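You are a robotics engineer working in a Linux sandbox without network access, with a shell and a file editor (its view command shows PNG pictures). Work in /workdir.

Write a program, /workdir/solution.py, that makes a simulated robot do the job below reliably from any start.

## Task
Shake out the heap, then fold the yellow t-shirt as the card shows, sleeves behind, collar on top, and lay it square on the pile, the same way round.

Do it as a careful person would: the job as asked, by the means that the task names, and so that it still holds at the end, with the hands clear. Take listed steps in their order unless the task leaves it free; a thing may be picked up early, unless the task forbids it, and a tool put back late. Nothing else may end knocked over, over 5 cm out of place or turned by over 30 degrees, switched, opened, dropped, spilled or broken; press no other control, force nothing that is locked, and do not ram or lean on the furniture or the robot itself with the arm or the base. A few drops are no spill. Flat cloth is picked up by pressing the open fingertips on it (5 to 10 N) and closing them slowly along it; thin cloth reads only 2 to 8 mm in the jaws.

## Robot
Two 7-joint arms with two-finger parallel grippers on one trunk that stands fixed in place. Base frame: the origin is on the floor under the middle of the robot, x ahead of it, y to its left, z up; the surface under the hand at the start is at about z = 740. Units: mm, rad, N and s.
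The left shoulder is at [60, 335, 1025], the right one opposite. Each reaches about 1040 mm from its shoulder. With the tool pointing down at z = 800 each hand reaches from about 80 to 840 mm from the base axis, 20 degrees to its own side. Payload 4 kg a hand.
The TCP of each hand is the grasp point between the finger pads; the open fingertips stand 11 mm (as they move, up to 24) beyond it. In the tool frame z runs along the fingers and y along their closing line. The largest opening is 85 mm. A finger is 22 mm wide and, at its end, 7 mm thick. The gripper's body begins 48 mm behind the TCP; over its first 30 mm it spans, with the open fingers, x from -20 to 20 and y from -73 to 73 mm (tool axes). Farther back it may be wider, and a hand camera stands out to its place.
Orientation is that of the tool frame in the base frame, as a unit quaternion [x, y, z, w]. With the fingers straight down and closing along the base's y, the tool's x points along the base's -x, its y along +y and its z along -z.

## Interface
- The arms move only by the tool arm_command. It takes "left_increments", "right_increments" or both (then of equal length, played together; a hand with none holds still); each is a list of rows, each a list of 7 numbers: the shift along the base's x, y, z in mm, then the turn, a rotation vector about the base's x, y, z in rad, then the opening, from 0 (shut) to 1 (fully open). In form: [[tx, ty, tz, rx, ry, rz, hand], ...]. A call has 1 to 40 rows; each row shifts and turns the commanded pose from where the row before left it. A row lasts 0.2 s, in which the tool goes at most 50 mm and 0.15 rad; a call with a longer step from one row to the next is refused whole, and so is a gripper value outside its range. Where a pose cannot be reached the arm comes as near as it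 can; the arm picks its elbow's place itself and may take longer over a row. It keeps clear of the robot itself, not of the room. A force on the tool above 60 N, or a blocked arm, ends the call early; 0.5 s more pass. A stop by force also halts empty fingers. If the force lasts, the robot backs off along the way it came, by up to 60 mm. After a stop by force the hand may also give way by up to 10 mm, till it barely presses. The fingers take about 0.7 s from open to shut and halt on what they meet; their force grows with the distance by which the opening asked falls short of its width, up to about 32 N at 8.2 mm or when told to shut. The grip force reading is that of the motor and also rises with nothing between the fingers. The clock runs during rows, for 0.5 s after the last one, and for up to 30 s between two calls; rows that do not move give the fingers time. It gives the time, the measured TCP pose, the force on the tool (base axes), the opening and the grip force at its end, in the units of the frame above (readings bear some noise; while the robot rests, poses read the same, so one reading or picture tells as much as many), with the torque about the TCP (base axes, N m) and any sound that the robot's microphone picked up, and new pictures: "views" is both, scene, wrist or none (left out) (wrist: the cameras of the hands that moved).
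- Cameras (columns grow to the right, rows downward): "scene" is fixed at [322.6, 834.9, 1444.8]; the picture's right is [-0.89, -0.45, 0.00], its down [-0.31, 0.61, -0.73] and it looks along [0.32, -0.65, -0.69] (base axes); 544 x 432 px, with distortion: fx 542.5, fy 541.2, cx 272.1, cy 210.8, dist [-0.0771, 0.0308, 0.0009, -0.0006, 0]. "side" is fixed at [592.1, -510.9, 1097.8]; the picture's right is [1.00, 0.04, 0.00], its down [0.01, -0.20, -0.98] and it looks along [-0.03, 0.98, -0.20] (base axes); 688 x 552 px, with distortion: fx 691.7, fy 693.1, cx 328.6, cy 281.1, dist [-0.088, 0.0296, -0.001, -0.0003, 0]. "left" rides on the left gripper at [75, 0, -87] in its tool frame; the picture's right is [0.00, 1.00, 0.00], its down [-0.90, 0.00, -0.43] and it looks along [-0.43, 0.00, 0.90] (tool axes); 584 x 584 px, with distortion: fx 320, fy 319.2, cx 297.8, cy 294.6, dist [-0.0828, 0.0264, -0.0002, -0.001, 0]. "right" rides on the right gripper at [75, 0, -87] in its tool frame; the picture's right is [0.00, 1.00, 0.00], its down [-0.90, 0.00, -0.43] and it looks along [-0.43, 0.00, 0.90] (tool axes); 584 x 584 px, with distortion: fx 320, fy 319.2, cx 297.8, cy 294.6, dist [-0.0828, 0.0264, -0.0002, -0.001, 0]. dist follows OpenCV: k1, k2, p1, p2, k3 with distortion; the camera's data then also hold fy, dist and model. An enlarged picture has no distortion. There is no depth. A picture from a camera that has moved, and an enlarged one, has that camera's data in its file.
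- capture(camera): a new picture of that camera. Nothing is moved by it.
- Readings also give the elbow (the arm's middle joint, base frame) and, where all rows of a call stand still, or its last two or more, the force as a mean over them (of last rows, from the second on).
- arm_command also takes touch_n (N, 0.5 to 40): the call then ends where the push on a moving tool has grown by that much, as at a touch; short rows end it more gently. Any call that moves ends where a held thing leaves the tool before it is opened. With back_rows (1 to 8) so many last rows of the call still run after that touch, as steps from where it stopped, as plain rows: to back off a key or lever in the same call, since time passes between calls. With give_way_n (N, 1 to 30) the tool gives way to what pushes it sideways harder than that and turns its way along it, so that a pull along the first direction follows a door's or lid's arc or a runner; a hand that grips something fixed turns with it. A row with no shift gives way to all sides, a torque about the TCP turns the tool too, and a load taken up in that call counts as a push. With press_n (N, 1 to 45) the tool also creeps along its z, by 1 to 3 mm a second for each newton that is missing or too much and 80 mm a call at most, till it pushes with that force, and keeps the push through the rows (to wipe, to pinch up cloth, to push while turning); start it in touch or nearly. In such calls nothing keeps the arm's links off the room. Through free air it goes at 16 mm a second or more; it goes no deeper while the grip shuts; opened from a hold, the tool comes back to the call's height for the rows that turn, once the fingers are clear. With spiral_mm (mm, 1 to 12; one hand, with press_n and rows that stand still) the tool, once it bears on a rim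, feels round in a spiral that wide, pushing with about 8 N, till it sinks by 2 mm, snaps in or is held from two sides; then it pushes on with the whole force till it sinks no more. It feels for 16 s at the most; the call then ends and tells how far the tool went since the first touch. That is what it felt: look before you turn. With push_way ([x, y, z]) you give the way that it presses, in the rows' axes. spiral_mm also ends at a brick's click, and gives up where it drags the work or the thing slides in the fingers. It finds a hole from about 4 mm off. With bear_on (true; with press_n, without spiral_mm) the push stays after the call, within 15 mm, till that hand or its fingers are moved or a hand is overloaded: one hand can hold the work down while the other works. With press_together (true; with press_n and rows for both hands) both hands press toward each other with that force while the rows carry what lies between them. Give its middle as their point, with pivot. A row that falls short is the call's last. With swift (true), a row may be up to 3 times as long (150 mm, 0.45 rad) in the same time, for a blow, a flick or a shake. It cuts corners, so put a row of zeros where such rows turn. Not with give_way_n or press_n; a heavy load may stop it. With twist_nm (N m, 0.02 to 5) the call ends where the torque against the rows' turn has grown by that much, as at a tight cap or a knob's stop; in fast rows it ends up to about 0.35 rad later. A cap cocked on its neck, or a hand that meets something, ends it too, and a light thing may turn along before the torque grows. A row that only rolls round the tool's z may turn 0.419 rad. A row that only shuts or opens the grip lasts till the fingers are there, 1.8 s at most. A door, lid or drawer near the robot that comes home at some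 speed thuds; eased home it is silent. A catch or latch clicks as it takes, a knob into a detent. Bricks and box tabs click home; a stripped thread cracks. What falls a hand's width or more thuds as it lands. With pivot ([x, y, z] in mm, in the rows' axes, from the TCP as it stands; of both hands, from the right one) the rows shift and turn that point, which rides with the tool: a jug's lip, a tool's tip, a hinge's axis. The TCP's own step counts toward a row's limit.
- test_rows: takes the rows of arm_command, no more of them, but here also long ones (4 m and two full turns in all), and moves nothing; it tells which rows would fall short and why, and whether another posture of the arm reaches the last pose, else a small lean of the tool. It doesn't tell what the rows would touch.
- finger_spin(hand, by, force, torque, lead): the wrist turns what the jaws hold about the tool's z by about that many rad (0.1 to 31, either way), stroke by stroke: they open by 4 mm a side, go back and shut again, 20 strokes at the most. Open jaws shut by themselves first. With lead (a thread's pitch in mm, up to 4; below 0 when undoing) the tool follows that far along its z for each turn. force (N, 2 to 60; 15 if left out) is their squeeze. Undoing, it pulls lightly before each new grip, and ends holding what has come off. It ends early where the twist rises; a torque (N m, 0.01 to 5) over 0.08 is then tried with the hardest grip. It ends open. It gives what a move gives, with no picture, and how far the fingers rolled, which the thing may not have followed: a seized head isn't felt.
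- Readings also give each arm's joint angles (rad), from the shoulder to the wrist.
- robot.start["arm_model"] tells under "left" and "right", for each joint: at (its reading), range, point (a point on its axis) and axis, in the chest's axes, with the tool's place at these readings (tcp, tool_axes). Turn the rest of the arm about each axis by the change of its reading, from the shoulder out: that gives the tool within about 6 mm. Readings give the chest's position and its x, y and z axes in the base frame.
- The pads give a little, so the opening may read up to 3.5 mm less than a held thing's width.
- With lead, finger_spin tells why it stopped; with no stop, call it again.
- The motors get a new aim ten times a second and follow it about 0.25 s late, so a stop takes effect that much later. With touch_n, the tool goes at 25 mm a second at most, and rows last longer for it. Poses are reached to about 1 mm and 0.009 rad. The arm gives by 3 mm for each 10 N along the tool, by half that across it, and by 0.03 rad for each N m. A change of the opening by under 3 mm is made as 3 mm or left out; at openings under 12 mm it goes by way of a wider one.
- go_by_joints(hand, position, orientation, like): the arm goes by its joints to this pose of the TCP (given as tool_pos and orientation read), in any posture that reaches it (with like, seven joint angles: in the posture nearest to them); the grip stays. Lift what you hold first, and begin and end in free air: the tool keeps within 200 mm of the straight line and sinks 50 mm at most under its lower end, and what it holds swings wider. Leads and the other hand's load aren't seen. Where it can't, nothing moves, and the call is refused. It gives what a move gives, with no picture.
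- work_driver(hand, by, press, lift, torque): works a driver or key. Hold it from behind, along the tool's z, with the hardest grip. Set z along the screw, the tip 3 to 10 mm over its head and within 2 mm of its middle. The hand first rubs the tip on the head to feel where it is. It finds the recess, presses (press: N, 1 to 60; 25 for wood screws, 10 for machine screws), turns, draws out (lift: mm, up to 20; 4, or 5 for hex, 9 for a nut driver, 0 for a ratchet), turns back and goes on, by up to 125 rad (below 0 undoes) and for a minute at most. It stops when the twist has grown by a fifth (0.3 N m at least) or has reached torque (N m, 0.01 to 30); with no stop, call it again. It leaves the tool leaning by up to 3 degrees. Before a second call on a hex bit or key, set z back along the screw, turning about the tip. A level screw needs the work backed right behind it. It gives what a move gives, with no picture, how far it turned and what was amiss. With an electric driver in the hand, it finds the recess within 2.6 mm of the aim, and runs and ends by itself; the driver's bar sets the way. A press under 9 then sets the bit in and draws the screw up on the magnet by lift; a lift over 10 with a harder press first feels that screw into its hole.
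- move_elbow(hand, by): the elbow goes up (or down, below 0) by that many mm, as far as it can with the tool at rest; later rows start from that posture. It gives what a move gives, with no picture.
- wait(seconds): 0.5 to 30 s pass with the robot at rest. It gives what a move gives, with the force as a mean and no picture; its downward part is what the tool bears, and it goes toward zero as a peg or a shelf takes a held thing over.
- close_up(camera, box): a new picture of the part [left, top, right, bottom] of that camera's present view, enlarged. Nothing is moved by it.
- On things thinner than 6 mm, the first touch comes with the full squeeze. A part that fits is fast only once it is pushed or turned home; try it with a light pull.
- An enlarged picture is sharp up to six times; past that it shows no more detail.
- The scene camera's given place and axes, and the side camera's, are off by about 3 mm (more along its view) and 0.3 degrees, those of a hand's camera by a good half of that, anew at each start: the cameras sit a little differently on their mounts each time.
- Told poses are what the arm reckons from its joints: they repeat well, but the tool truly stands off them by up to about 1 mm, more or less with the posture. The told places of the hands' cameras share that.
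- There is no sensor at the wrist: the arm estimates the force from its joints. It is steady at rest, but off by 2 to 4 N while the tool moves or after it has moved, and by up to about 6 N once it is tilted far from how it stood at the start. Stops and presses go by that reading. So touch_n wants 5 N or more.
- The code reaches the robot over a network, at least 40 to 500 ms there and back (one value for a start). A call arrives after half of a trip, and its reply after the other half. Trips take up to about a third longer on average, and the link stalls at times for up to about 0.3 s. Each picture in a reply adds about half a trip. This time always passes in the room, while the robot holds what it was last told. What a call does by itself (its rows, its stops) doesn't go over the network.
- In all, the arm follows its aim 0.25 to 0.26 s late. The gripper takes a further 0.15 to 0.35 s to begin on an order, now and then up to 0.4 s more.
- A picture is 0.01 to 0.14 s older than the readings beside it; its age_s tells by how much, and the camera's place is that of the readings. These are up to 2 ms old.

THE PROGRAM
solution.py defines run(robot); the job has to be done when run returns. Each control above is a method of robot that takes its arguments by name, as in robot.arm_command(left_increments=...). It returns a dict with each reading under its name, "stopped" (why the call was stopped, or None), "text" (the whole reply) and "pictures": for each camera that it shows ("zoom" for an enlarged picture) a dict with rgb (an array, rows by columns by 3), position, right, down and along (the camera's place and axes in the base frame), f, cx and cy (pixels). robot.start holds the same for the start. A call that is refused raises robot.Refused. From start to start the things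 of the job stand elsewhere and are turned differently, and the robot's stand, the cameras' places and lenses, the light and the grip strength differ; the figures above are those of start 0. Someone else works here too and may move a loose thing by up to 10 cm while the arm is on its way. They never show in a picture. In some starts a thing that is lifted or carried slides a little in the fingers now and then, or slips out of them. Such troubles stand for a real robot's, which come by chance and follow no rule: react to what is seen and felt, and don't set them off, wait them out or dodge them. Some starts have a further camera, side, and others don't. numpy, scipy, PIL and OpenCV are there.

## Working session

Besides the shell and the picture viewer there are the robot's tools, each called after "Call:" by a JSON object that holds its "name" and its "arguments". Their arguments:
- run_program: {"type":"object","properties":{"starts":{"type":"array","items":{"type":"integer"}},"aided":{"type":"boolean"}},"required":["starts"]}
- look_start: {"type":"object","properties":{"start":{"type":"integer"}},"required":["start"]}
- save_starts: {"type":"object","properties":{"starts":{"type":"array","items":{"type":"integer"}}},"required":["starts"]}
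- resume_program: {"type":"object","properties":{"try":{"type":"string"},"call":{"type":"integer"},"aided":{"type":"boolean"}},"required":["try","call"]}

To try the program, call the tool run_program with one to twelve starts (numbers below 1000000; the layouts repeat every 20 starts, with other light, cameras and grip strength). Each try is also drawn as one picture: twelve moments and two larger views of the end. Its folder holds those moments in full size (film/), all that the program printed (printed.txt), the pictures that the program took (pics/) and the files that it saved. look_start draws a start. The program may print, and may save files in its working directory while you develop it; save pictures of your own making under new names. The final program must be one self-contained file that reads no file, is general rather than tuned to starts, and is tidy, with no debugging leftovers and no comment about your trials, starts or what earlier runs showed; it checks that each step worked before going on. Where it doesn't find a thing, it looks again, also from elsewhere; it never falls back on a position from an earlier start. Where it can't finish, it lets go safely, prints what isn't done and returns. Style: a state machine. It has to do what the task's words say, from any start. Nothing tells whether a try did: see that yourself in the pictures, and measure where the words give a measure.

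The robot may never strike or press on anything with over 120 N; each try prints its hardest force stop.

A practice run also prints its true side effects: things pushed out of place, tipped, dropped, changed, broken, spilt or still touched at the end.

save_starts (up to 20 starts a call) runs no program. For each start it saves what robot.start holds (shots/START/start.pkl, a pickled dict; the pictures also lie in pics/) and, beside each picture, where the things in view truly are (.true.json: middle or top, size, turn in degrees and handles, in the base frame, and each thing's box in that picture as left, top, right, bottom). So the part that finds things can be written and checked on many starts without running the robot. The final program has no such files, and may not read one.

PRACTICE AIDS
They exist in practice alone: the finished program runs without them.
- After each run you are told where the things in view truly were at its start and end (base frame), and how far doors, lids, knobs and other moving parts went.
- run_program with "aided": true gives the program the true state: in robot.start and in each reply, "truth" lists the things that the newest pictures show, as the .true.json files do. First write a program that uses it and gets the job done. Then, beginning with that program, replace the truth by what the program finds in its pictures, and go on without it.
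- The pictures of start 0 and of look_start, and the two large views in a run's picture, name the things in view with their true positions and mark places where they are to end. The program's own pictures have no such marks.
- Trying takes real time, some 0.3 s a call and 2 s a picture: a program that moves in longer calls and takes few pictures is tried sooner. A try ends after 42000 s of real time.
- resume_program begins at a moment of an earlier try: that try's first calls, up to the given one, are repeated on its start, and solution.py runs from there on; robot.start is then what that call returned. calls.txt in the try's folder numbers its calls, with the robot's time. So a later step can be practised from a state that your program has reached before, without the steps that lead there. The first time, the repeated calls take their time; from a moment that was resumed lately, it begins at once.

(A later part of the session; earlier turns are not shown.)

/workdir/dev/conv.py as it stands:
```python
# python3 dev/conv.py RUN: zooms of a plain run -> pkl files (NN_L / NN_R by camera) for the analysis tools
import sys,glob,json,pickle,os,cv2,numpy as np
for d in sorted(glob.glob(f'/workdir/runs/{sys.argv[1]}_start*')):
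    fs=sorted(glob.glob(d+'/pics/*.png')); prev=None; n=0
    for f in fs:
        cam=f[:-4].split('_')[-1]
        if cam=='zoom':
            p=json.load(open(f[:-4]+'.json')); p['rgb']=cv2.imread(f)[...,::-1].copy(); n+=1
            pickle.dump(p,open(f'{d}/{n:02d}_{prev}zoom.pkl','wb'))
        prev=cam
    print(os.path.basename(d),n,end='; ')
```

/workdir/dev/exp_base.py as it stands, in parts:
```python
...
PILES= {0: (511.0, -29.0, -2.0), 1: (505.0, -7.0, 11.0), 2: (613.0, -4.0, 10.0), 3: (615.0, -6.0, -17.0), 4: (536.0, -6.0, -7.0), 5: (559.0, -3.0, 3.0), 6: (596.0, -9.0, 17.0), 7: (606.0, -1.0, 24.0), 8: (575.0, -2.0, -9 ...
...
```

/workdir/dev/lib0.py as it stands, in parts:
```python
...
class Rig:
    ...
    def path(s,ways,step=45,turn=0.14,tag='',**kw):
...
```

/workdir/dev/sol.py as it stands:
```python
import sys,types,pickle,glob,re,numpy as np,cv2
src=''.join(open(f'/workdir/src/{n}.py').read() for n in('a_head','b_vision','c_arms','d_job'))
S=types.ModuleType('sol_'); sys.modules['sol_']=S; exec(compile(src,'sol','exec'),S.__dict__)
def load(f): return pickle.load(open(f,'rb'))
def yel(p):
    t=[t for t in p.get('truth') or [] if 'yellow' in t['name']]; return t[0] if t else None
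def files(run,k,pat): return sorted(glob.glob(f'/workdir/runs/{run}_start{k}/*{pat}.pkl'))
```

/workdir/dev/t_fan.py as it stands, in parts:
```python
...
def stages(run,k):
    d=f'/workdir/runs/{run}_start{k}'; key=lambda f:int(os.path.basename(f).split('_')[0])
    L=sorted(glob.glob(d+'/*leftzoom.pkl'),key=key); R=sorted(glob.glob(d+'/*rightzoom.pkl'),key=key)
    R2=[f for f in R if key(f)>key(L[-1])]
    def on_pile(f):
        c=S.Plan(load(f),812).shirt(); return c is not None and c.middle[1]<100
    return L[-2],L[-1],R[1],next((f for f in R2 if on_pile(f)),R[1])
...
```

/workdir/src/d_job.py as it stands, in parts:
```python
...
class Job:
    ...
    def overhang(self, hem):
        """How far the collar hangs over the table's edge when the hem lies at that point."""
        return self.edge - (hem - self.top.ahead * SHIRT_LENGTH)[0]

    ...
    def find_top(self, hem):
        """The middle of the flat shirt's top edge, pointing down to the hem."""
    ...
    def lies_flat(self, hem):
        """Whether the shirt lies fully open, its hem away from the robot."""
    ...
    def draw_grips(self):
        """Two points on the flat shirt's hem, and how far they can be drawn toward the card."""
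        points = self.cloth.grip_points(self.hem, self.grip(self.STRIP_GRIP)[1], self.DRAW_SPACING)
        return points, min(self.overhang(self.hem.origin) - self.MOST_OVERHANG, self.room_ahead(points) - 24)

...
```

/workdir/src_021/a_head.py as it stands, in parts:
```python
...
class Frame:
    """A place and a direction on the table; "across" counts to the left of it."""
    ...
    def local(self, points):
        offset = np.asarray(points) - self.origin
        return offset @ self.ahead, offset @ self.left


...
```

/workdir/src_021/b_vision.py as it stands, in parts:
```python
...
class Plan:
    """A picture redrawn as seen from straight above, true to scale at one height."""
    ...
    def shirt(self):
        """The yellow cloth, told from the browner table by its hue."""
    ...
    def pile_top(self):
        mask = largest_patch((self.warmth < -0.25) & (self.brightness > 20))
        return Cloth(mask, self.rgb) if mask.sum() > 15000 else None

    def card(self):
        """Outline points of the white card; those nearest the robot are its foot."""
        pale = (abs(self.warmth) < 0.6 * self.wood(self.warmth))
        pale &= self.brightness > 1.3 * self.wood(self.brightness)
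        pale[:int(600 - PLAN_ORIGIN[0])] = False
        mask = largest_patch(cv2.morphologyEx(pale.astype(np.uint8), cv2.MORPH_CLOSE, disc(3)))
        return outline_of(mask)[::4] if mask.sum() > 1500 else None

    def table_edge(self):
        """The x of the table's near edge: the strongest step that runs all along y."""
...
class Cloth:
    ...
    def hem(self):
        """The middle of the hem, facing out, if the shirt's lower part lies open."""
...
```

```bash
cd /workdir; python3 dev/conv.py 022 2>&1 | tail -3; python3 dev/w.py 022 219,204,214,213,218,211,200,201,202,203,205,206 "rightzoom:-1:812" out/b.png 4 150 150 1.45 2>&1 | tail -3; cat dev/w.py | head -40
```

```text
022_start200 13; 022_start201 13; 022_start202 14; 022_start203 14; 022_start204 13; 022_start205 13; 022_start206 13; 022_start211 17; 022_start213 13; 022_start214 13; 022_start218 13; 022_start219 13; # python3 dev/w.py RUN ks pattern:index:z[,pattern:index:z..] out cols halfx halfy scale  -> views centred on the yellow cloth
import sys,glob,pickle; sys.path.insert(0,'/workdir/dev'); import ov,numpy as np,cv2
a=sys.argv; run,ks,pats,out,cols=a[1:6]; hx,hy,s=int(a[6]),int(a[7]),float(a[8]); ims=[]
for k in ks.split(','):
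    for pt in pats.split(','):
        p,i,z=pt.split(':'); fs=sorted(glob.glob(f'/workdir/runs/{run}_start{k}/*{p}.pkl')); i=int(i); z=float(z)
        if not -len(fs)<=i<len(fs): ims.append(np.zeros((10,10,3),np.uint8)); continue
        P=pickle.load(open(fs[i],'rb')); im=ov.ortho(P,250,900,-250,750,.25,z).astype(float); r,g,b=np.moveaxis(im,-1,0)
        m=((g-b)/np.maximum(r-b,10)>.68)&((r-b)/np.maximum(r,20)>.4)&(r>40); m=cv2.morphologyEx(m.astype(np.uint8),cv2.MORPH_OPEN,np.ones((3,3)))
        q=np.argwhere(m); c=(q.min(0)+q.max(0))/2 if len(q) else np.array([80,90]); cx,cy=int(900-c[0]*4),int(750-c[1]*4)
        ims.append(ov.view(fs[i],(cx-hx,cx+hx,cy-hy,cy+hy),s,z))
ov.grid(ims,int(cols),out)
```

View /workdir/out/b.png

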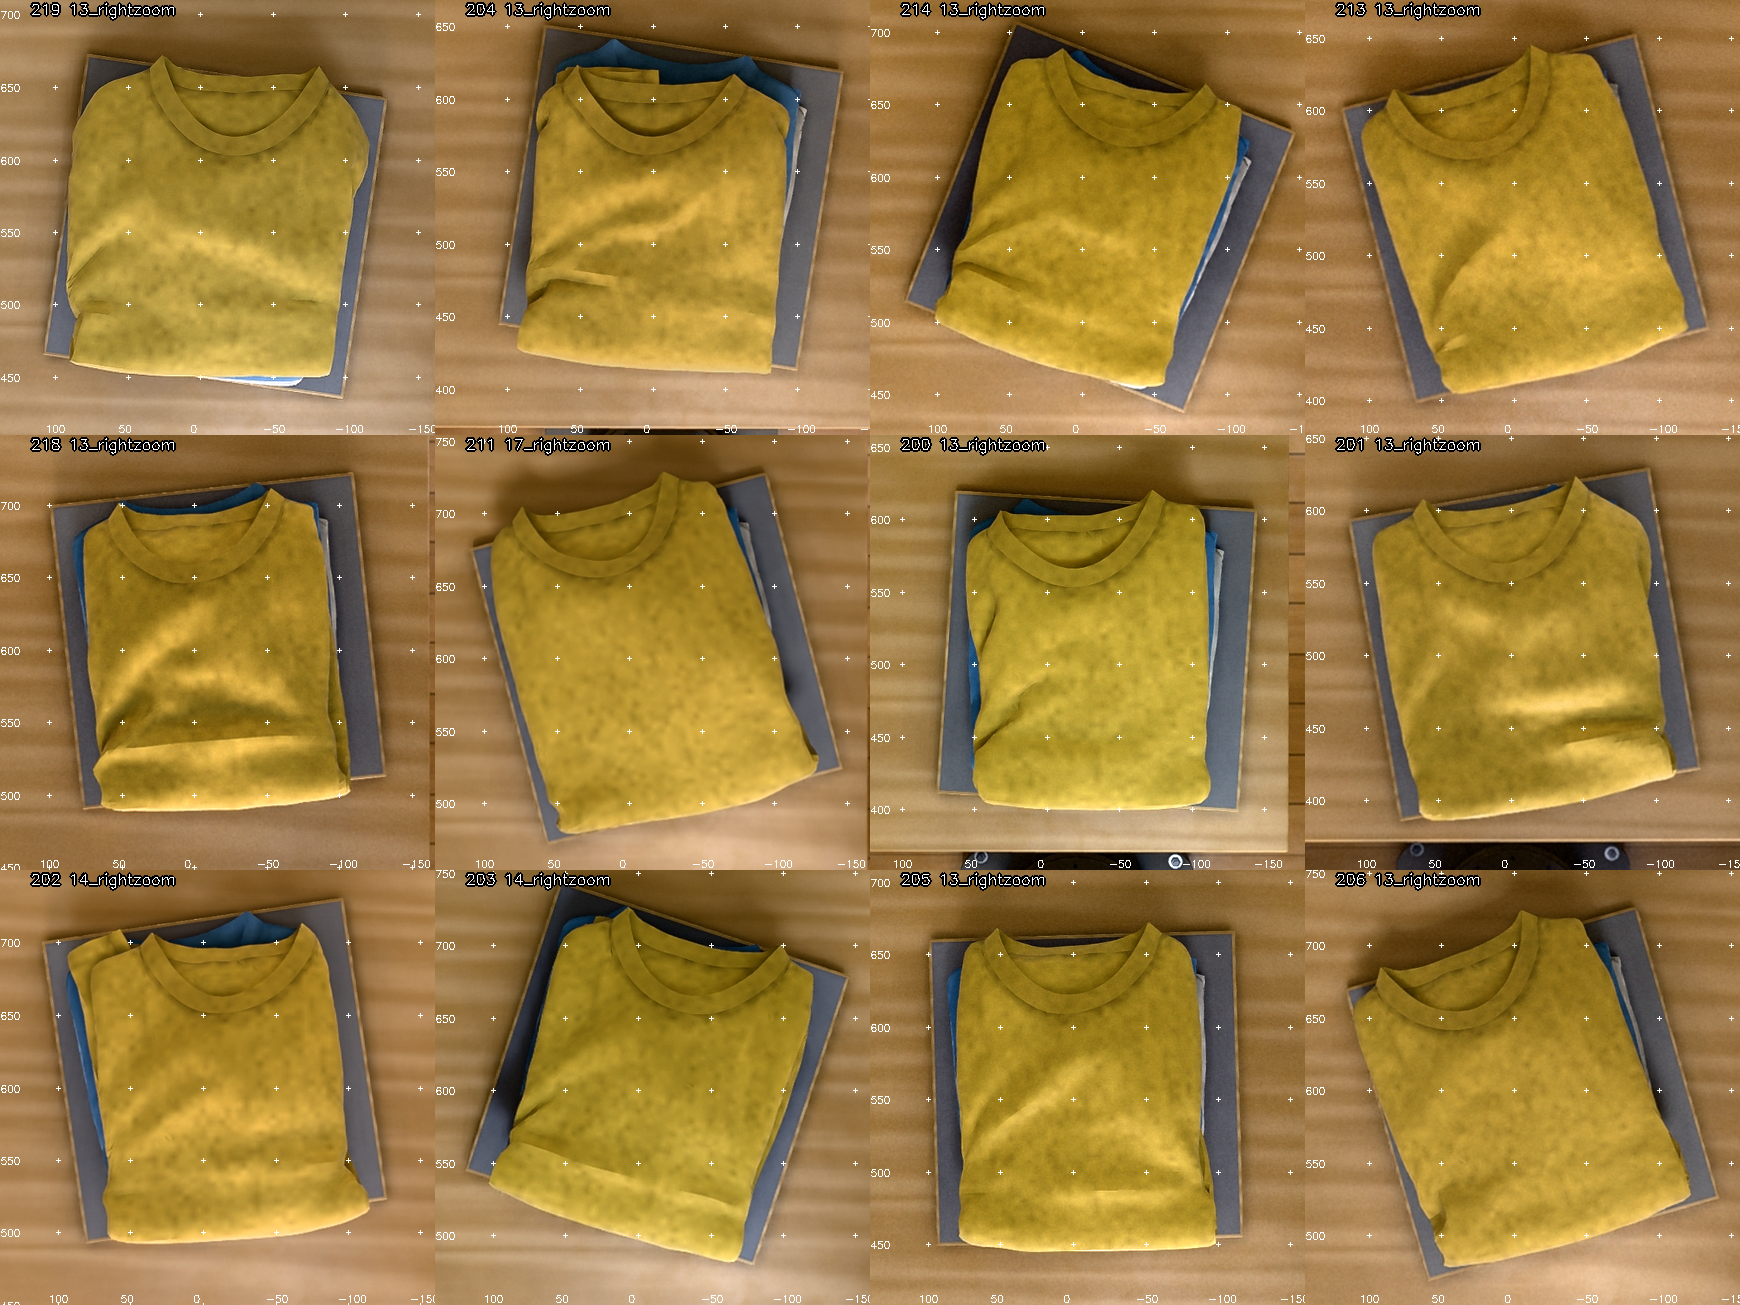

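```bash
cd /workdir; cat dev/t_fan.py; ls runs/022_start204; cat dev/conv.py; cat dev/t_fin.py
```

```text
# python3 dev/t_fan.py RUN:ks[,..] out : strip, packet, in the strip's upper-half frame, and the final in the pile's frame
import sys; sys.path.insert(0,'/workdir/dev')
from sol import *
import ov,os
def stages(run,k):
    d=f'/workdir/runs/{run}_start{k}'; key=lambda f:int(os.path.basename(f).split('_')[0])
    L=sorted(glob.glob(d+'/*leftzoom.pkl'),key=key); R=sorted(glob.glob(d+'/*rightzoom.pkl'),key=key)
    R2=[f for f in R if key(f)>key(L[-1])]
    def on_pile(f):
        c=S.Plan(load(f),812).shirt(); return c is not None and c.middle[1]<100
    return L[-2],L[-1],R[1],next((f for f in R2 if on_pile(f)),R[1])
def strip_frame(c,edge=347):
    b=c.box(0); F=S.Frame(b.origin,b.angle); hem=c.ends(F,0,40)[1]; F=S.Frame(F.at(hem-435),F.angle)
    return c.middle_line(F,S.UPPER_HALF[F.origin[0]+S.UPPER_HALF>edge+5])
def warp(p,F,a0,a1,w,z,s):
    al=a1-np.arange(int((a1-a0)*s))/s; ac=w-np.arange(int(2*w*s))/s; A,C=np.meshgrid(al,ac,indexing='ij')
    X=np.dstack([F.origin[0]+A*F.ahead[0]+C*F.left[0],F.origin[1]+A*F.ahead[1]+C*F.left[1],A*0+z]); m=ov.proj(p,X).astype(np.float32)
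    im=cv2.remap(np.uint8(p['rgb']),m[...,0],m[...,1],cv2.INTER_CUBIC)[...,::-1]; im=np.clip(im*(225/np.percentile(im[...,1:],98)),0,255).astype(np.uint8).copy()
    for c in(-90,0,90):
        for a in range(0,im.shape[0],12): im[a:a+4,int((w-c)*s)]=(255,0,0)
    return im
if __name__=='__main__':
    ims=[]; s=.85
    for spec in sys.argv[1].split('/'):
        run,ks=spec.split(':')
        for k in ks.split(','):
            st,pk,pl,fin=map(load,stages(run,k)); c=S.Plan(st,742).shirt(); F=strip_frame(c)
            top=S.Plan(pl,790).pile_top(); P=top.box(0)
            im=np.vstack([warp(st,F,-15,455,120,746,s),warp(pk,F,-15,250,120,756,s),warp(fin,P,-135,135,120,812,s)]); cv2.putText(im,k,(5,15),0,.6,(255,255,255),2); ims.append(im)
    ov.grid(ims,int(sys.argv[3]),sys.argv[2])
01_rightzoom.pkl
02_rightzoom.pkl
03_leftzoom.pkl
04_leftzoom.pkl
05_leftzoom.pkl
06_leftzoom.pkl
07_leftzoom.pkl
08_leftzoom.pkl
09_leftzoom.pkl
10_leftzoom.pkl
11_rightzoom.pkl
12_rightzoom.pkl
13_rightzoom.pkl
calls.txt
film
film.png
pics
printed.txt
solution.py
# python3 dev/conv.py RUN: zooms of a plain run -> pkl files (NN_L / NN_R by camera) for the analysis tools
import sys,glob,json,pickle,os,cv2,numpy as np
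for d in sorted(glob.glob(f'/workdir/runs/{sys.argv[1]}_start*')):
    fs=sorted(glob.glob(d+'/pics/*.png')); prev=None; n=0
    for f in fs:
        cam=f[:-4].split('_')[-1]
        if cam=='zoom':
            p=json.load(open(f[:-4]+'.json')); p['rgb']=cv2.imread(f)[...,::-1].copy(); n+=1
            pickle.dump(p,open(f'{d}/{n:02d}_{prev}zoom.pkl','wb'))
        prev=cam
    print(os.path.basename(d),n,end='; ')
# final shirt against the pile, in the blue shirt's true frame
import sys; sys.path.insert(0,'/workdir/dev')
from sol import *
exec(re.search(r'PILES=.*',open('/workdir/dev/exp_base.py').read()).group(0))
run,ks=sys.argv[1:3]; idx=int(sys.argv[3]) if len(sys.argv)>3 else 0
for k in ks.split(','):
    fs=files(run,k,'inspect_rightzoom')
    if not fs: print(k,'none'); continue
    p=load(fs[idx]); x,y,a=PILES[int(k)%20]; F=S.Frame(np.array([x,y]),a); t=yel(p)
    c=S.Plan(p,810).shirt(); b=c.box(a); e=c.sides(F,np.arange(-90.,91,30)).round().astype(int); al,ac=F.local(c.outline)
    print(k,f'box {b.width:.0f}x{b.length:.0f} at',np.round(F.local(b.origin)).astype(int),f'turn {S.wrap(b.angle-a):.0f} fill {c.area/b.width/b.length:.2f}','ends',round(al.min()),round(al.max()),'R',-e[:,0],'L',e[:,1])
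    if t:
        L=lambda q:np.round(np.array(F.local(np.array(q)[...,:2])).T).astype(int).tolist()
        print('     centre',L(t['centre']),'corners',sorted(L(t['corners'])),'neck',L(t['neck']),'own',L(t['own_corners']),t['top_z'])
```

```bash
cd /workdir/dev; python3 t_fan.py 022:219,204,202,211,218,200 ../out/a.png 6; cat > t_fin2.py <<'E'
# final shirt against the blue one, both from the program's own pictures
import sys; sys.path.insert(0,'/workdir/dev')
from sol import *
from t_fan import stages
exec(re.search(r'PILES=.*',open('/workdir/dev/exp_base.py').read()).group(0))
for spec in sys.argv[1].split('/'):
  run,ks=spec.split(':')
  for k in ks.split(','):
    st,pk,pl,fin=map(load,stages(run,k)); x,y,a=PILES[int(k)%20]; F=S.Frame(np.array([x,y]),a)
    def ext(c):
        al,ac=F.local(c.outline); return np.array([al.min(),al.max(),ac.min(),ac.max()])
    B=ext(S.Plan(pl,786).pile_top()); c=S.Plan(fin,806).shirt(); Y=ext(c)
    print(k,'blue',B.round().astype(int),'size',np.round([B[1]-B[0],B[3]-B[2]]).astype(int),'yellow size',np.round([Y[1]-Y[0],Y[3]-Y[2]]).astype(int),'edges fold/neck/right/left',(Y-B).round().astype(int))
E
python3 t_fin2.py 022:219,204,214,213,218,211,200,201,202,203,205,206
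```

```text
219 blue [-107  112  -91   93] size [219 184] yellow size [229 207] edges fold/neck/right/left [  1  11 -14   8]
204 blue [-112  106  -93   89] size [218 182] yellow size [213 186] edges fold/neck/right/left [-13 -18   1   5]
214 blue [-110  108  -91   92] size [218 183] yellow size [223 179] edges fold/neck/right/left [-2  3  4  0]
213 blue [-111  108  -89   93] size [219 183] yellow size [229 190] edges fold/neck/right/left [-4  7 -8 -1]
218 blue [-111  110  -87   96] size [220 184] yellow size [223 181] edges fold/neck/right/left [-10  -7   2   0]
211 blue [-111  110  -91   95] size [221 186] yellow size [242 191] edges fold/neck/right/left [-4 17 -2  3]
200 blue [-111  107  -92   92] size [219 184] yellow size [225 176] edges fold/neck/right/left [-2  4  5 -3]
201 blue [-108  112  -89   95] size [220 184] yellow size [228 197] edges fold/neck/right/left [ -5   2 -13   0]
202 blue [-111  108  -90   93] size [219 182] yellow size [231 185] edges fold/neck/right/left [-12  -1  -5  -3]
203 blue [-111  109  -98   96] size [221 193] yellow size [227 188] edges fold/neck/right/left [ -5   1  -5 -10]
205 blue [-112  109  -92   93] size [221 184] yellow size [230 181] edges fold/neck/right/left [-5  4 -1 -4]
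206 blue [-108  111  -89   94] size [219 183] yellow size [233 194] edges fold/neck/right/left [ 1 15 -3  7]
```

View /workdir/out/a.png

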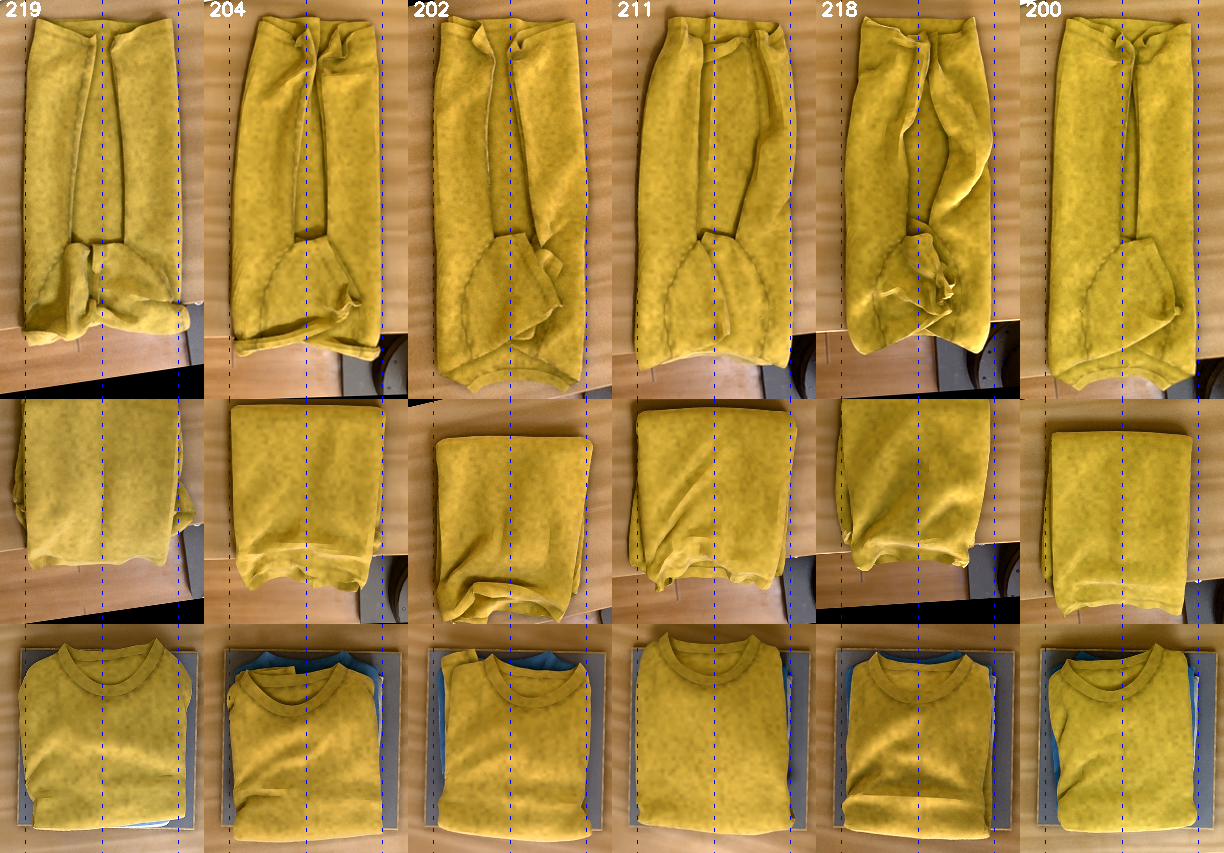

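```bash
cd /workdir/dev; cat > t_over.py <<'E'
# overhang at the flat stage, room to draw, against the final's measures
import sys; sys.path.insert(0,'/workdir/dev')
from sol import *
import os
from t_fan import stages
exec(re.search(r'PILES=.*',open('/workdir/dev/exp_base.py').read()).group(0))
for d in sorted(glob.glob(f'/workdir/runs/{sys.argv[1]}_start*'),key=lambda d:int(d.split('start')[-1])%20):
    k=d.split('start')[-1]; key=lambda f:int(os.path.basename(f).split('_')[0])
    J=S.Job.__new__(S.Job)
    class A: misses=0
    J.arms=A
    f0=[f for f in sorted(glob.glob(d+'/pics/*_left.png'))][0]
    import json
    p=json.load(open(f0[:-4]+'.json')); p['rgb']=cv2.imread(f0)[...,::-1].copy()
    pl=S.Plan(p,740); J.edge=pl.table_edge(); J.card=pl.card()
    out=[]
    for f in sorted(glob.glob(d+'/*leftzoom.pkl'),key=key):
        c=S.Plan(load(f),742).shirt(); J.cloth=c; h=J.hem=c.hem()
        if h is not None and J.lies_flat(h):
            J.top=J.find_top(h); out.append(f'{key(f)}: over {J.overhang(h.origin):.0f} draw {J.draw_grips()[1]:.0f} ang {h.angle:.0f} hem {h.origin.round()}')
    print(k,f0.split('/')[-1],'edge',J.edge,'cardmin',J.card[:,0].min(),out)
E
python3 t_over.py 022; cd ..; python3 dev/w.py 022 219,204 "leftzoom:-6:742,leftzoom:-5:742,leftzoom:-4:742,leftzoom:-2:742" out/b.png 4 270 270 0.8
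```

```text
200 000_left.png edge 314.0 cardmin 765.0 ['5: over 16 draw -9 ang -6 hem [736. 336.]']
201 000_left.png edge 346.0 cardmin 728.0 ['5: over 45 draw 20 ang -18 hem [721. 426.]']
202 000_left.png edge 345.0 cardmin 845.0 ['5: over -0 draw -25 ang -12 hem [778. 307.]']
203 000_left.png edge 343.0 cardmin 728.0 ['5: over 34 draw -11 ang -9 hem [742. 392.]']
204 000_left.png edge 317.0 cardmin 739.0 []
205 000_left.png edge 343.0 cardmin 818.0 ['5: over -6 draw -31 ang -13 hem [776. 306.]']
206 000_left.png edge 345.0 cardmin 796.0 ['5: over 13 draw -12 ang -11 hem [765. 331.]']
211 000_left.png edge 292.0 cardmin 756.0 ['9: over -19 draw -44 ang -7 hem [742. 323.]']
213 000_left.png edge 336.0 cardmin 727.0 ['5: over 25 draw -0 ang -6 hem [750. 355.]']
214 000_left.png edge 344.0 cardmin 785.0 ['5: over 25 draw -0 ang -5 hem [757. 322.]']
218 000_left.png edge 345.0 cardmin 750.0 ['5: over 51 draw 26 ang -2 hem [733. 321.]']
219 000_left.png edge 319.0 cardmin 707.0 []
```

View /workdir/out/b.png

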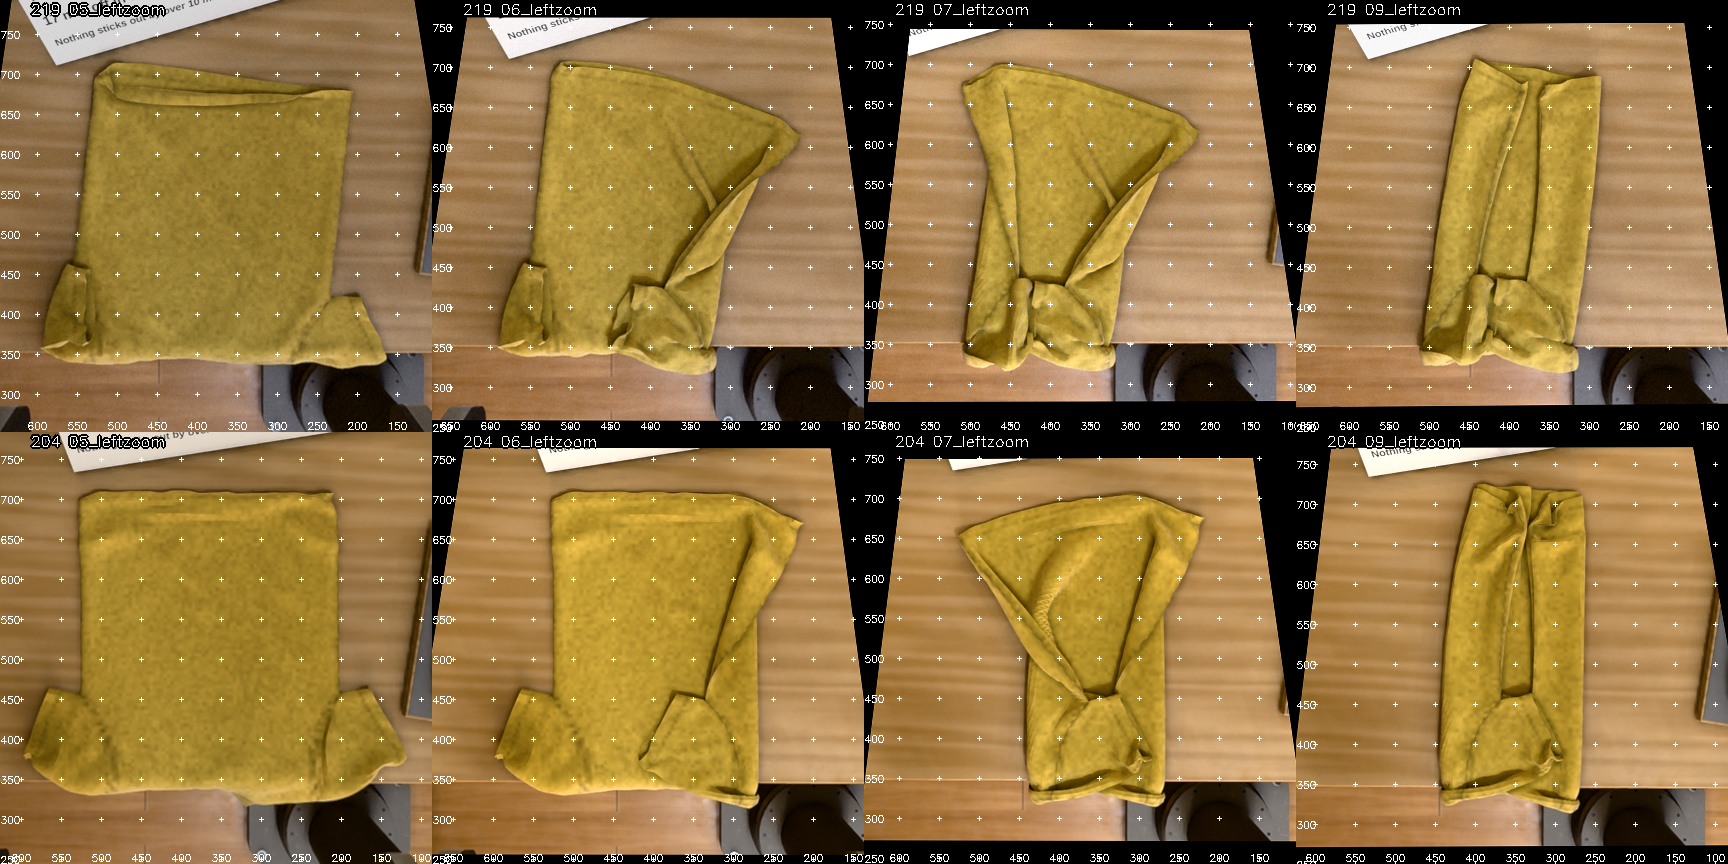

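```bash
cd /workdir/dev; ls ../runs/022_start219/pics | grep png | head -8; sed -i "s#f0=\[f for f in sorted(glob.glob(d+'/pics/\*_left.png'))\]\[0\]#f0=[f for f in sorted(glob.glob(d+'/pics/*_left.png'))][1]#" t_over.py; python3 t_over.py 022; python3 t_over.py 021;  python3 t_over.py 020
```

```text
000_left.png
000_right.png
000_scene.png
000_side.png
003_left.png
005_right.png
008_right.png
009_zoom.png
200 003_left.png edge 345.0 cardmin 765.0 ['5: over 47 draw 22 ang -6 hem [736. 336.]']
201 003_left.png edge 345.0 cardmin 701.0 ['5: over 44 draw 19 ang -18 hem [721. 426.]']
0 003_left.png edge 348.0 cardmin 767.0 ['6: over 52 draw 27 ang -5 hem [735. 342.]']
160 003_left.png edge 347.0 cardmin 768.0 ['15: over 44 draw 19 ang -6 hem [741. 339.]']
161 003_left.png edge 348.0 cardmin 701.0 ['15: over 30 draw 5 ang -17 hem [738. 430.]']
164 003_left.png edge 346.0 cardmin 736.0 ['15: over 70 draw 18 ang 1 hem [716. 382.]']
168 003_left.png edge 344.0 cardmin 781.0 ['15: over 6 draw -19 ang -11 hem [770. 329.]']
151 003_left.png edge 348.0 cardmin 756.0 ['15: over 43 draw 17 ang -2 hem [744. 322.]']
153 003_left.png edge 350.0 cardmin 740.0 ['15: over 43 draw 18 ang -10 hem [740. 333.]']
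154 003_left.png edge 349.0 cardmin 792.0 ['15: over 33 draw 8 ang -6 hem [755. 315.]']
156 003_left.png edge 351.0 cardmin 816.0 ['15: over 21 draw -4 ang -13 hem [761. 328.]']
157 003_left.png edge 344.0 cardmin 759.0 ['15: over 43 draw 18 ang -3 hem [739. 323.]']
158 003_left.png edge 348.0 cardmin 755.0 ['15: over 51 draw 26 ang -5 hem [735. 321.]']
179 003_left.png edge 348.0 cardmin 710.0 ['15: over 108 draw 48 ang -3 hem [680. 356.]']
159 003_left.png edge 348.0 cardmin 708.0 ['15: over 92 draw 32 ang 1 hem [696. 364.]']Traceback (most recent call last):
  File "/workdir/dev/t_over.py", line 20, in <module>
    J.top=J.find_top(h); out.append(f'{key(f)}: over {J.overhang(h.origin):.0f} draw {J.draw_grips()[1]:.0f} ang {h.angle:.0f} hem {h.origin.round()}')
                                                                                      ~~~~~~~~~~~~^^
  File "sol", line 936, in draw_grips
  File "sol", line 690, in room_ahead
  File "sol", line 690, in <genexpr>
  File "sol", line 685, in free_depth
TypeError: 'NoneType' object is not subscriptable
Traceback (most recent call last):
  File "/workdir/dev/t_over.py", line 20, in <module>
    J.top=J.find_top(h); out.append(f'{key(f)}: over {J.overhang(h.origin):.0f} draw {J.draw_grips()[1]:.0f} ang {h.angle:.0f} hem {h.origin.round()}')
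                                                                                      ~~~~~~~~~~~~^^
  File "sol", line 936, in draw_grips
  File "sol", line 690, in room_ahead
  File "sol", line 690, in <genexpr>
  File "sol", line 685, in free_depth
TypeError: 'NoneType' object is not subscriptable
```

```bash
cd /workdir/dev; sed -i "s#J.card=pl.card()#J.card=pl.card(); J.card=np.array([[900.,0]]) if J.card is None else J.card#" t_over.py; python3 t_over.py 022; python3 t_over.py 021
```

```text
200 003_left.png edge 345.0 cardmin 765.0 ['5: over 47 draw 22 ang -6 hem [736. 336.]']
201 003_left.png edge 345.0 cardmin 701.0 ['5: over 44 draw 19 ang -18 hem [721. 426.]']
202 003_left.png edge 346.0 cardmin 900.0 ['5: over 1 draw -24 ang -12 hem [778. 307.]']
203 003_left.png edge 350.0 cardmin 734.0 ['5: over 41 draw -6 ang -9 hem [742. 392.]']
204 003_left.png edge 345.0 cardmin 735.0 ['5: over 75 draw 23 ang -0 hem [710. 368.]']
205 003_left.png edge 345.0 cardmin 787.0 ['5: over -4 draw -29 ang -13 hem [776. 306.]']
206 003_left.png edge 351.0 cardmin 796.0 ['5: over 19 draw -6 ang -11 hem [765. 331.]']
211 003_left.png edge 348.0 cardmin 758.0 ['9: over 41 draw 14 ang -7 hem [742. 323.]']
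213 003_left.png edge 350.0 cardmin 737.0 ['5: over 39 draw 13 ang -6 hem [750. 355.]']
214 003_left.png edge 349.0 cardmin 791.0 ['5: over 30 draw 5 ang -5 hem [757. 322.]']
218 003_left.png edge 347.0 cardmin 750.0 ['5: over 53 draw 28 ang -2 hem [733. 321.]']
219 003_left.png edge 350.0 cardmin 712.0 ['5: over 88 draw 22 ang -8 hem [699. 366.]']
0 003_left.png edge 348.0 cardmin 767.0 ['6: over 52 draw 27 ang -5 hem [735. 342.]']
2 003_left.png edge 350.0 cardmin 900.0 ['10: over -12 draw -37 ang -16 hem [784. 314.]']
3 003_left.png edge 344.0 cardmin 729.0 ['9: over 28 draw 3 ang -12 hem [724. 407.]']
124 003_left.png edge 342.0 cardmin 729.0 ['5: over 80 draw 26 ang -1 hem [702. 368.]', '6: over 52 draw 1 ang -1 hem [730. 370.]']
6 003_left.png edge 346.0 cardmin 790.0 ['8: over 27 draw 2 ang -9 hem [754. 332.]', '10: over 57 draw 32 ang -2 hem [729. 321.]']
7 003_left.png edge 346.0 cardmin 725.0 ['12: over 18 draw -7 ang -17 hem [752. 414.]', '14: over 5 draw -20 ang -21 hem [753. 418.]']
9 003_left.png edge 347.0 cardmin 791.0 ['7: over 61 draw 36 ang 6 hem [723. 469.]', '9: over 22 draw -3 ang -8 hem [759. 285.]']
179 003_left.png edge 348.0 cardmin 710.0 ['5: over 104 draw 48 ang -2 hem [683. 353.]', '6: over 48 draw -8 ang -1 hem [740. 356.]']
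159 003_left.png edge 348.0 cardmin 708.0 ['5: over 92 draw 31 ang -0 hem [696. 368.]', '6: over 90 draw 30 ang -0 hem [698. 367.]', '7: over 44 draw -17 ang 0 hem [744. 375.]']
139 003_left.png edge 346.0 cardmin 710.0 ['5: over 102 draw 47 ang -2 hem [683. 356.]', '6: over 45 draw -9 ang -2 hem [740. 356.]']
99 003_left.png edge 344.0 cardmin 706.0 ['5: over 91 draw 35 ang 3 hem [692. 373.]', '6: over 45 draw -7 ang 4 hem [738. 375.]']
199 003_left.png edge 349.0 cardmin 712.0 ['5: over 93 draw 25 ang -4 hem [696. 384.]', '6: over 57 draw -7 ang -3 hem [731. 382.]']
```

```bash
cd /workdir; ls runs/022_start218/film; python3 -c "
import cv2,glob
for f in sorted(glob.glob('runs/022_start218/film/*')): print(f,cv2.imread(f).shape if f.endswith('png') else '')
print(cv2.imread('runs/022_start218/film.png').shape)"; cat dev/st.py | head -30
```

```text
00_0s.png
01_10s.png
02_28s.png
03_44s.png
04_66s.png
05_80s.png
06_97s.png
07_112s.png
08_136s.png
09_156s.png
10_185s.png
11_196s.png
runs/022_start218/film/00_0s.png (400, 640, 3)
runs/022_start218/film/01_10s.png (400, 640, 3)
runs/022_start218/film/02_28s.png (400, 640, 3)
runs/022_start218/film/03_44s.png (400, 640, 3)
runs/022_start218/film/04_66s.png (400, 640, 3)
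runs/022_start218/film/05_80s.png (400, 640, 3)
runs/022_start218/film/06_97s.png (400, 640, 3)
runs/022_start218/film/07_112s.png (400, 640, 3)
runs/022_start218/film/08_136s.png (400, 640, 3)
runs/022_start218/film/09_156s.png (400, 640, 3)
runs/022_start218/film/10_185s.png (400, 640, 3)
runs/022_start218/film/11_196s.png (400, 640, 3)
(1000, 1280, 3)
# python3 dev/st.py RUN ks pattern z0 z1 out : plane-sweep height maps from the last two pictures of that pattern
import sys; sys.path.insert(0,'/workdir/dev')
from sol import *
import ov
from scipy import ndimage as ni
def height(a,b,z0,z1,half=150):
    zm=(z0+z1)/2; c=S.Plan(a,zm).shirt(); cx,cy=c.middle.round().astype(int); box=(cx-half,cx+half,cy-half,cy+half)
    zs=np.arange(z0,z1,2.); sc=[]; ims=[]
    for z in zs:
        A,B=(ov.ortho(p,*box,1.0,z).astype(np.float32) for p in(a,b)); ims.append(A)
        A,B=(np.log(I[...,:2].sum(-1)+8) for I in(A,B)); A,B=(ni.gaussian_filter(I,.8)-ni.gaussian_filter(I,4) for I in(A,B))
        g=lambda I:ni.gaussian_filter(I,5)
        sc.append(g(A*B)/np.sqrt(g(A*A)*g(B*B)+1e-12))
    sc=np.array(sc); i=sc.argmax(0); H=ni.median_filter(zs[i],9); im=np.take_along_axis(np.array(ims),((H-z0)/2).astype(int)[None,...,None],0)[0]
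    r,g,b=np.moveaxis(cv2.GaussianBlur(ims[len(zs)//2],(0,0),1.3),-1,0)
    m=c.mask[cx+half-150:cx-half-150:-1,cy+half+350:cy-half+350:-1]>0
    return H,m,ims[len(zs)//2]
if __name__=='__main__':
    run,ks,pat,z0,z1,out=sys.argv[1:7]; z0,z1=float(z0),float(z1); T=[];Bm=[]
    for k in ks.split(','):
        fs=files(run,k,pat)
        if len(fs)<2: continue
        H,m,im=height(load(fs[-2]),load(fs[-1]),z0,z1); mi=ni.binary_erosion(m,iterations=14)
        p=np.percentile(H[mi],[3,25,50,75,99]); print(k,p)
        C=cv2.applyColorMap(((H-z0)/(z1-z0)*255).astype(np.uint8),cv2.COLORMAP_TURBO); C[~m]=0; cv2.putText(C,k,(4,16),0,.6,(255,255,255),1)
        T.append(np.clip(im[...,::-1]*215/np.percentile(im,98),0,255).astype(np.uint8)); Bm.append(C)
    n=min(len(T),6); rows=[]
    for i in range(0,len(T),n): pad=[T[0]*0]*(n-len(T[i:i+n])); rows+=T[i:i+n]+pad+Bm[i:i+n]+pad
    ov.grid([cv2.resize(r,None,fx=.85,fy=.85) for r in rows],n,out)
```

View /workdir/runs/022_start218/film.png

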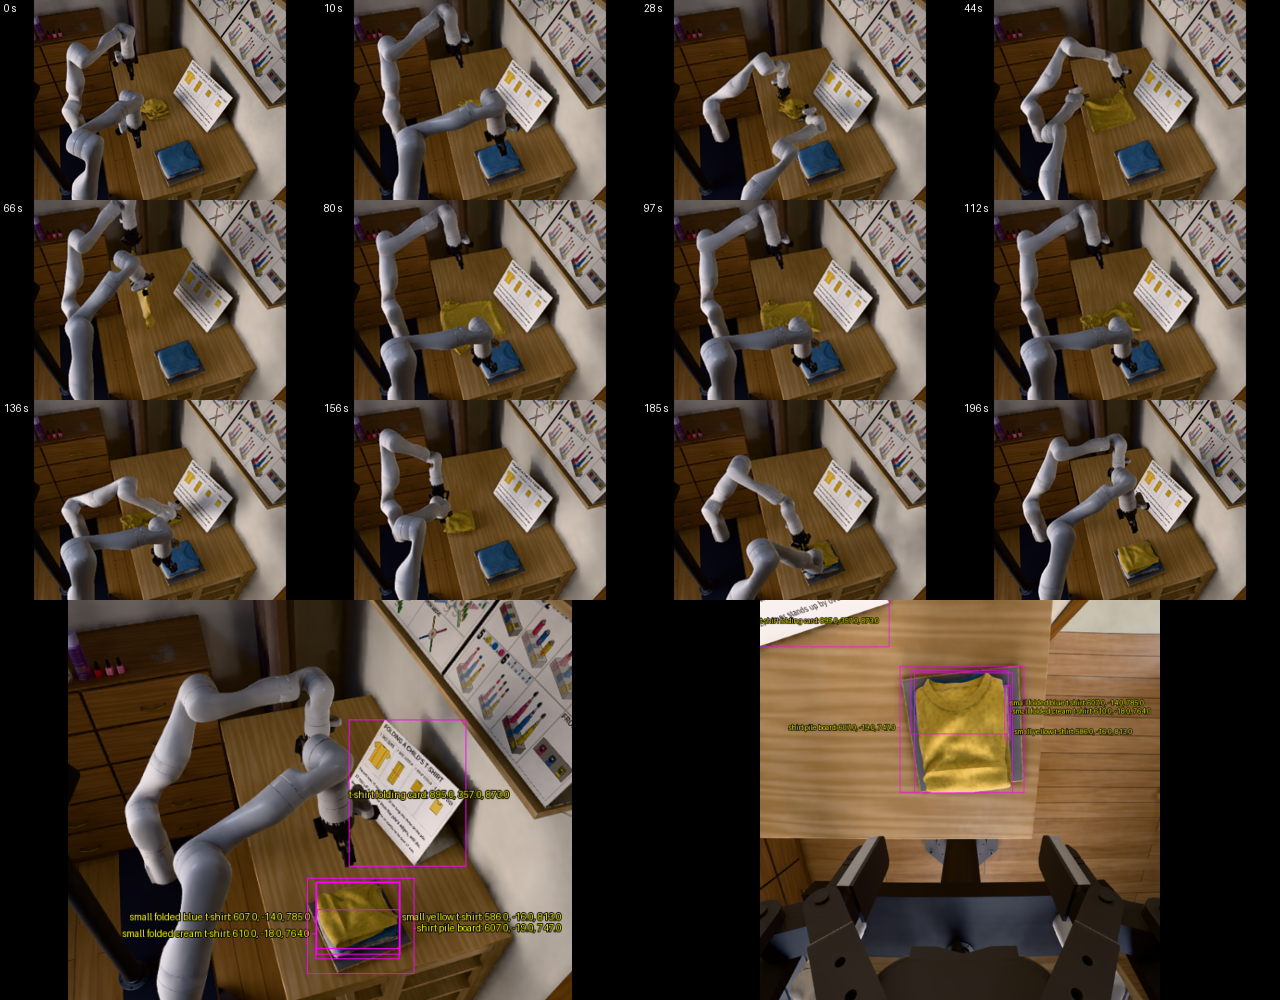

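```bash
cd /workdir; ls out | head -50; ls pics | head; grep -l "zoom" runs/00[1-3]*/calls.txt | head; python3 -c "
import cv2
a=cv2.imread('runs/022_start219/pics/003_left.png'); b=cv2.imread('runs/022_start201/pics/000_left.png'); print(a.shape)
import numpy as np
cv2.imwrite('out/c.png',np.hstack([cv2.resize(a[0:250,100:450],None,fx=2.6,fy=2.6,interpolation=cv2.INTER_CUBIC),cv2.resize(b[0:250,200:550],None,fx=2.6,fy=2.6,interpolation=cv2.INTER_CUBIC)]))"
```

```text
a.png
b.png
c.png
fan.pkl
hemset.pkl
m_left.png
m_right.png
m_scene.png
m_side.png
(584, 584, 3)
```

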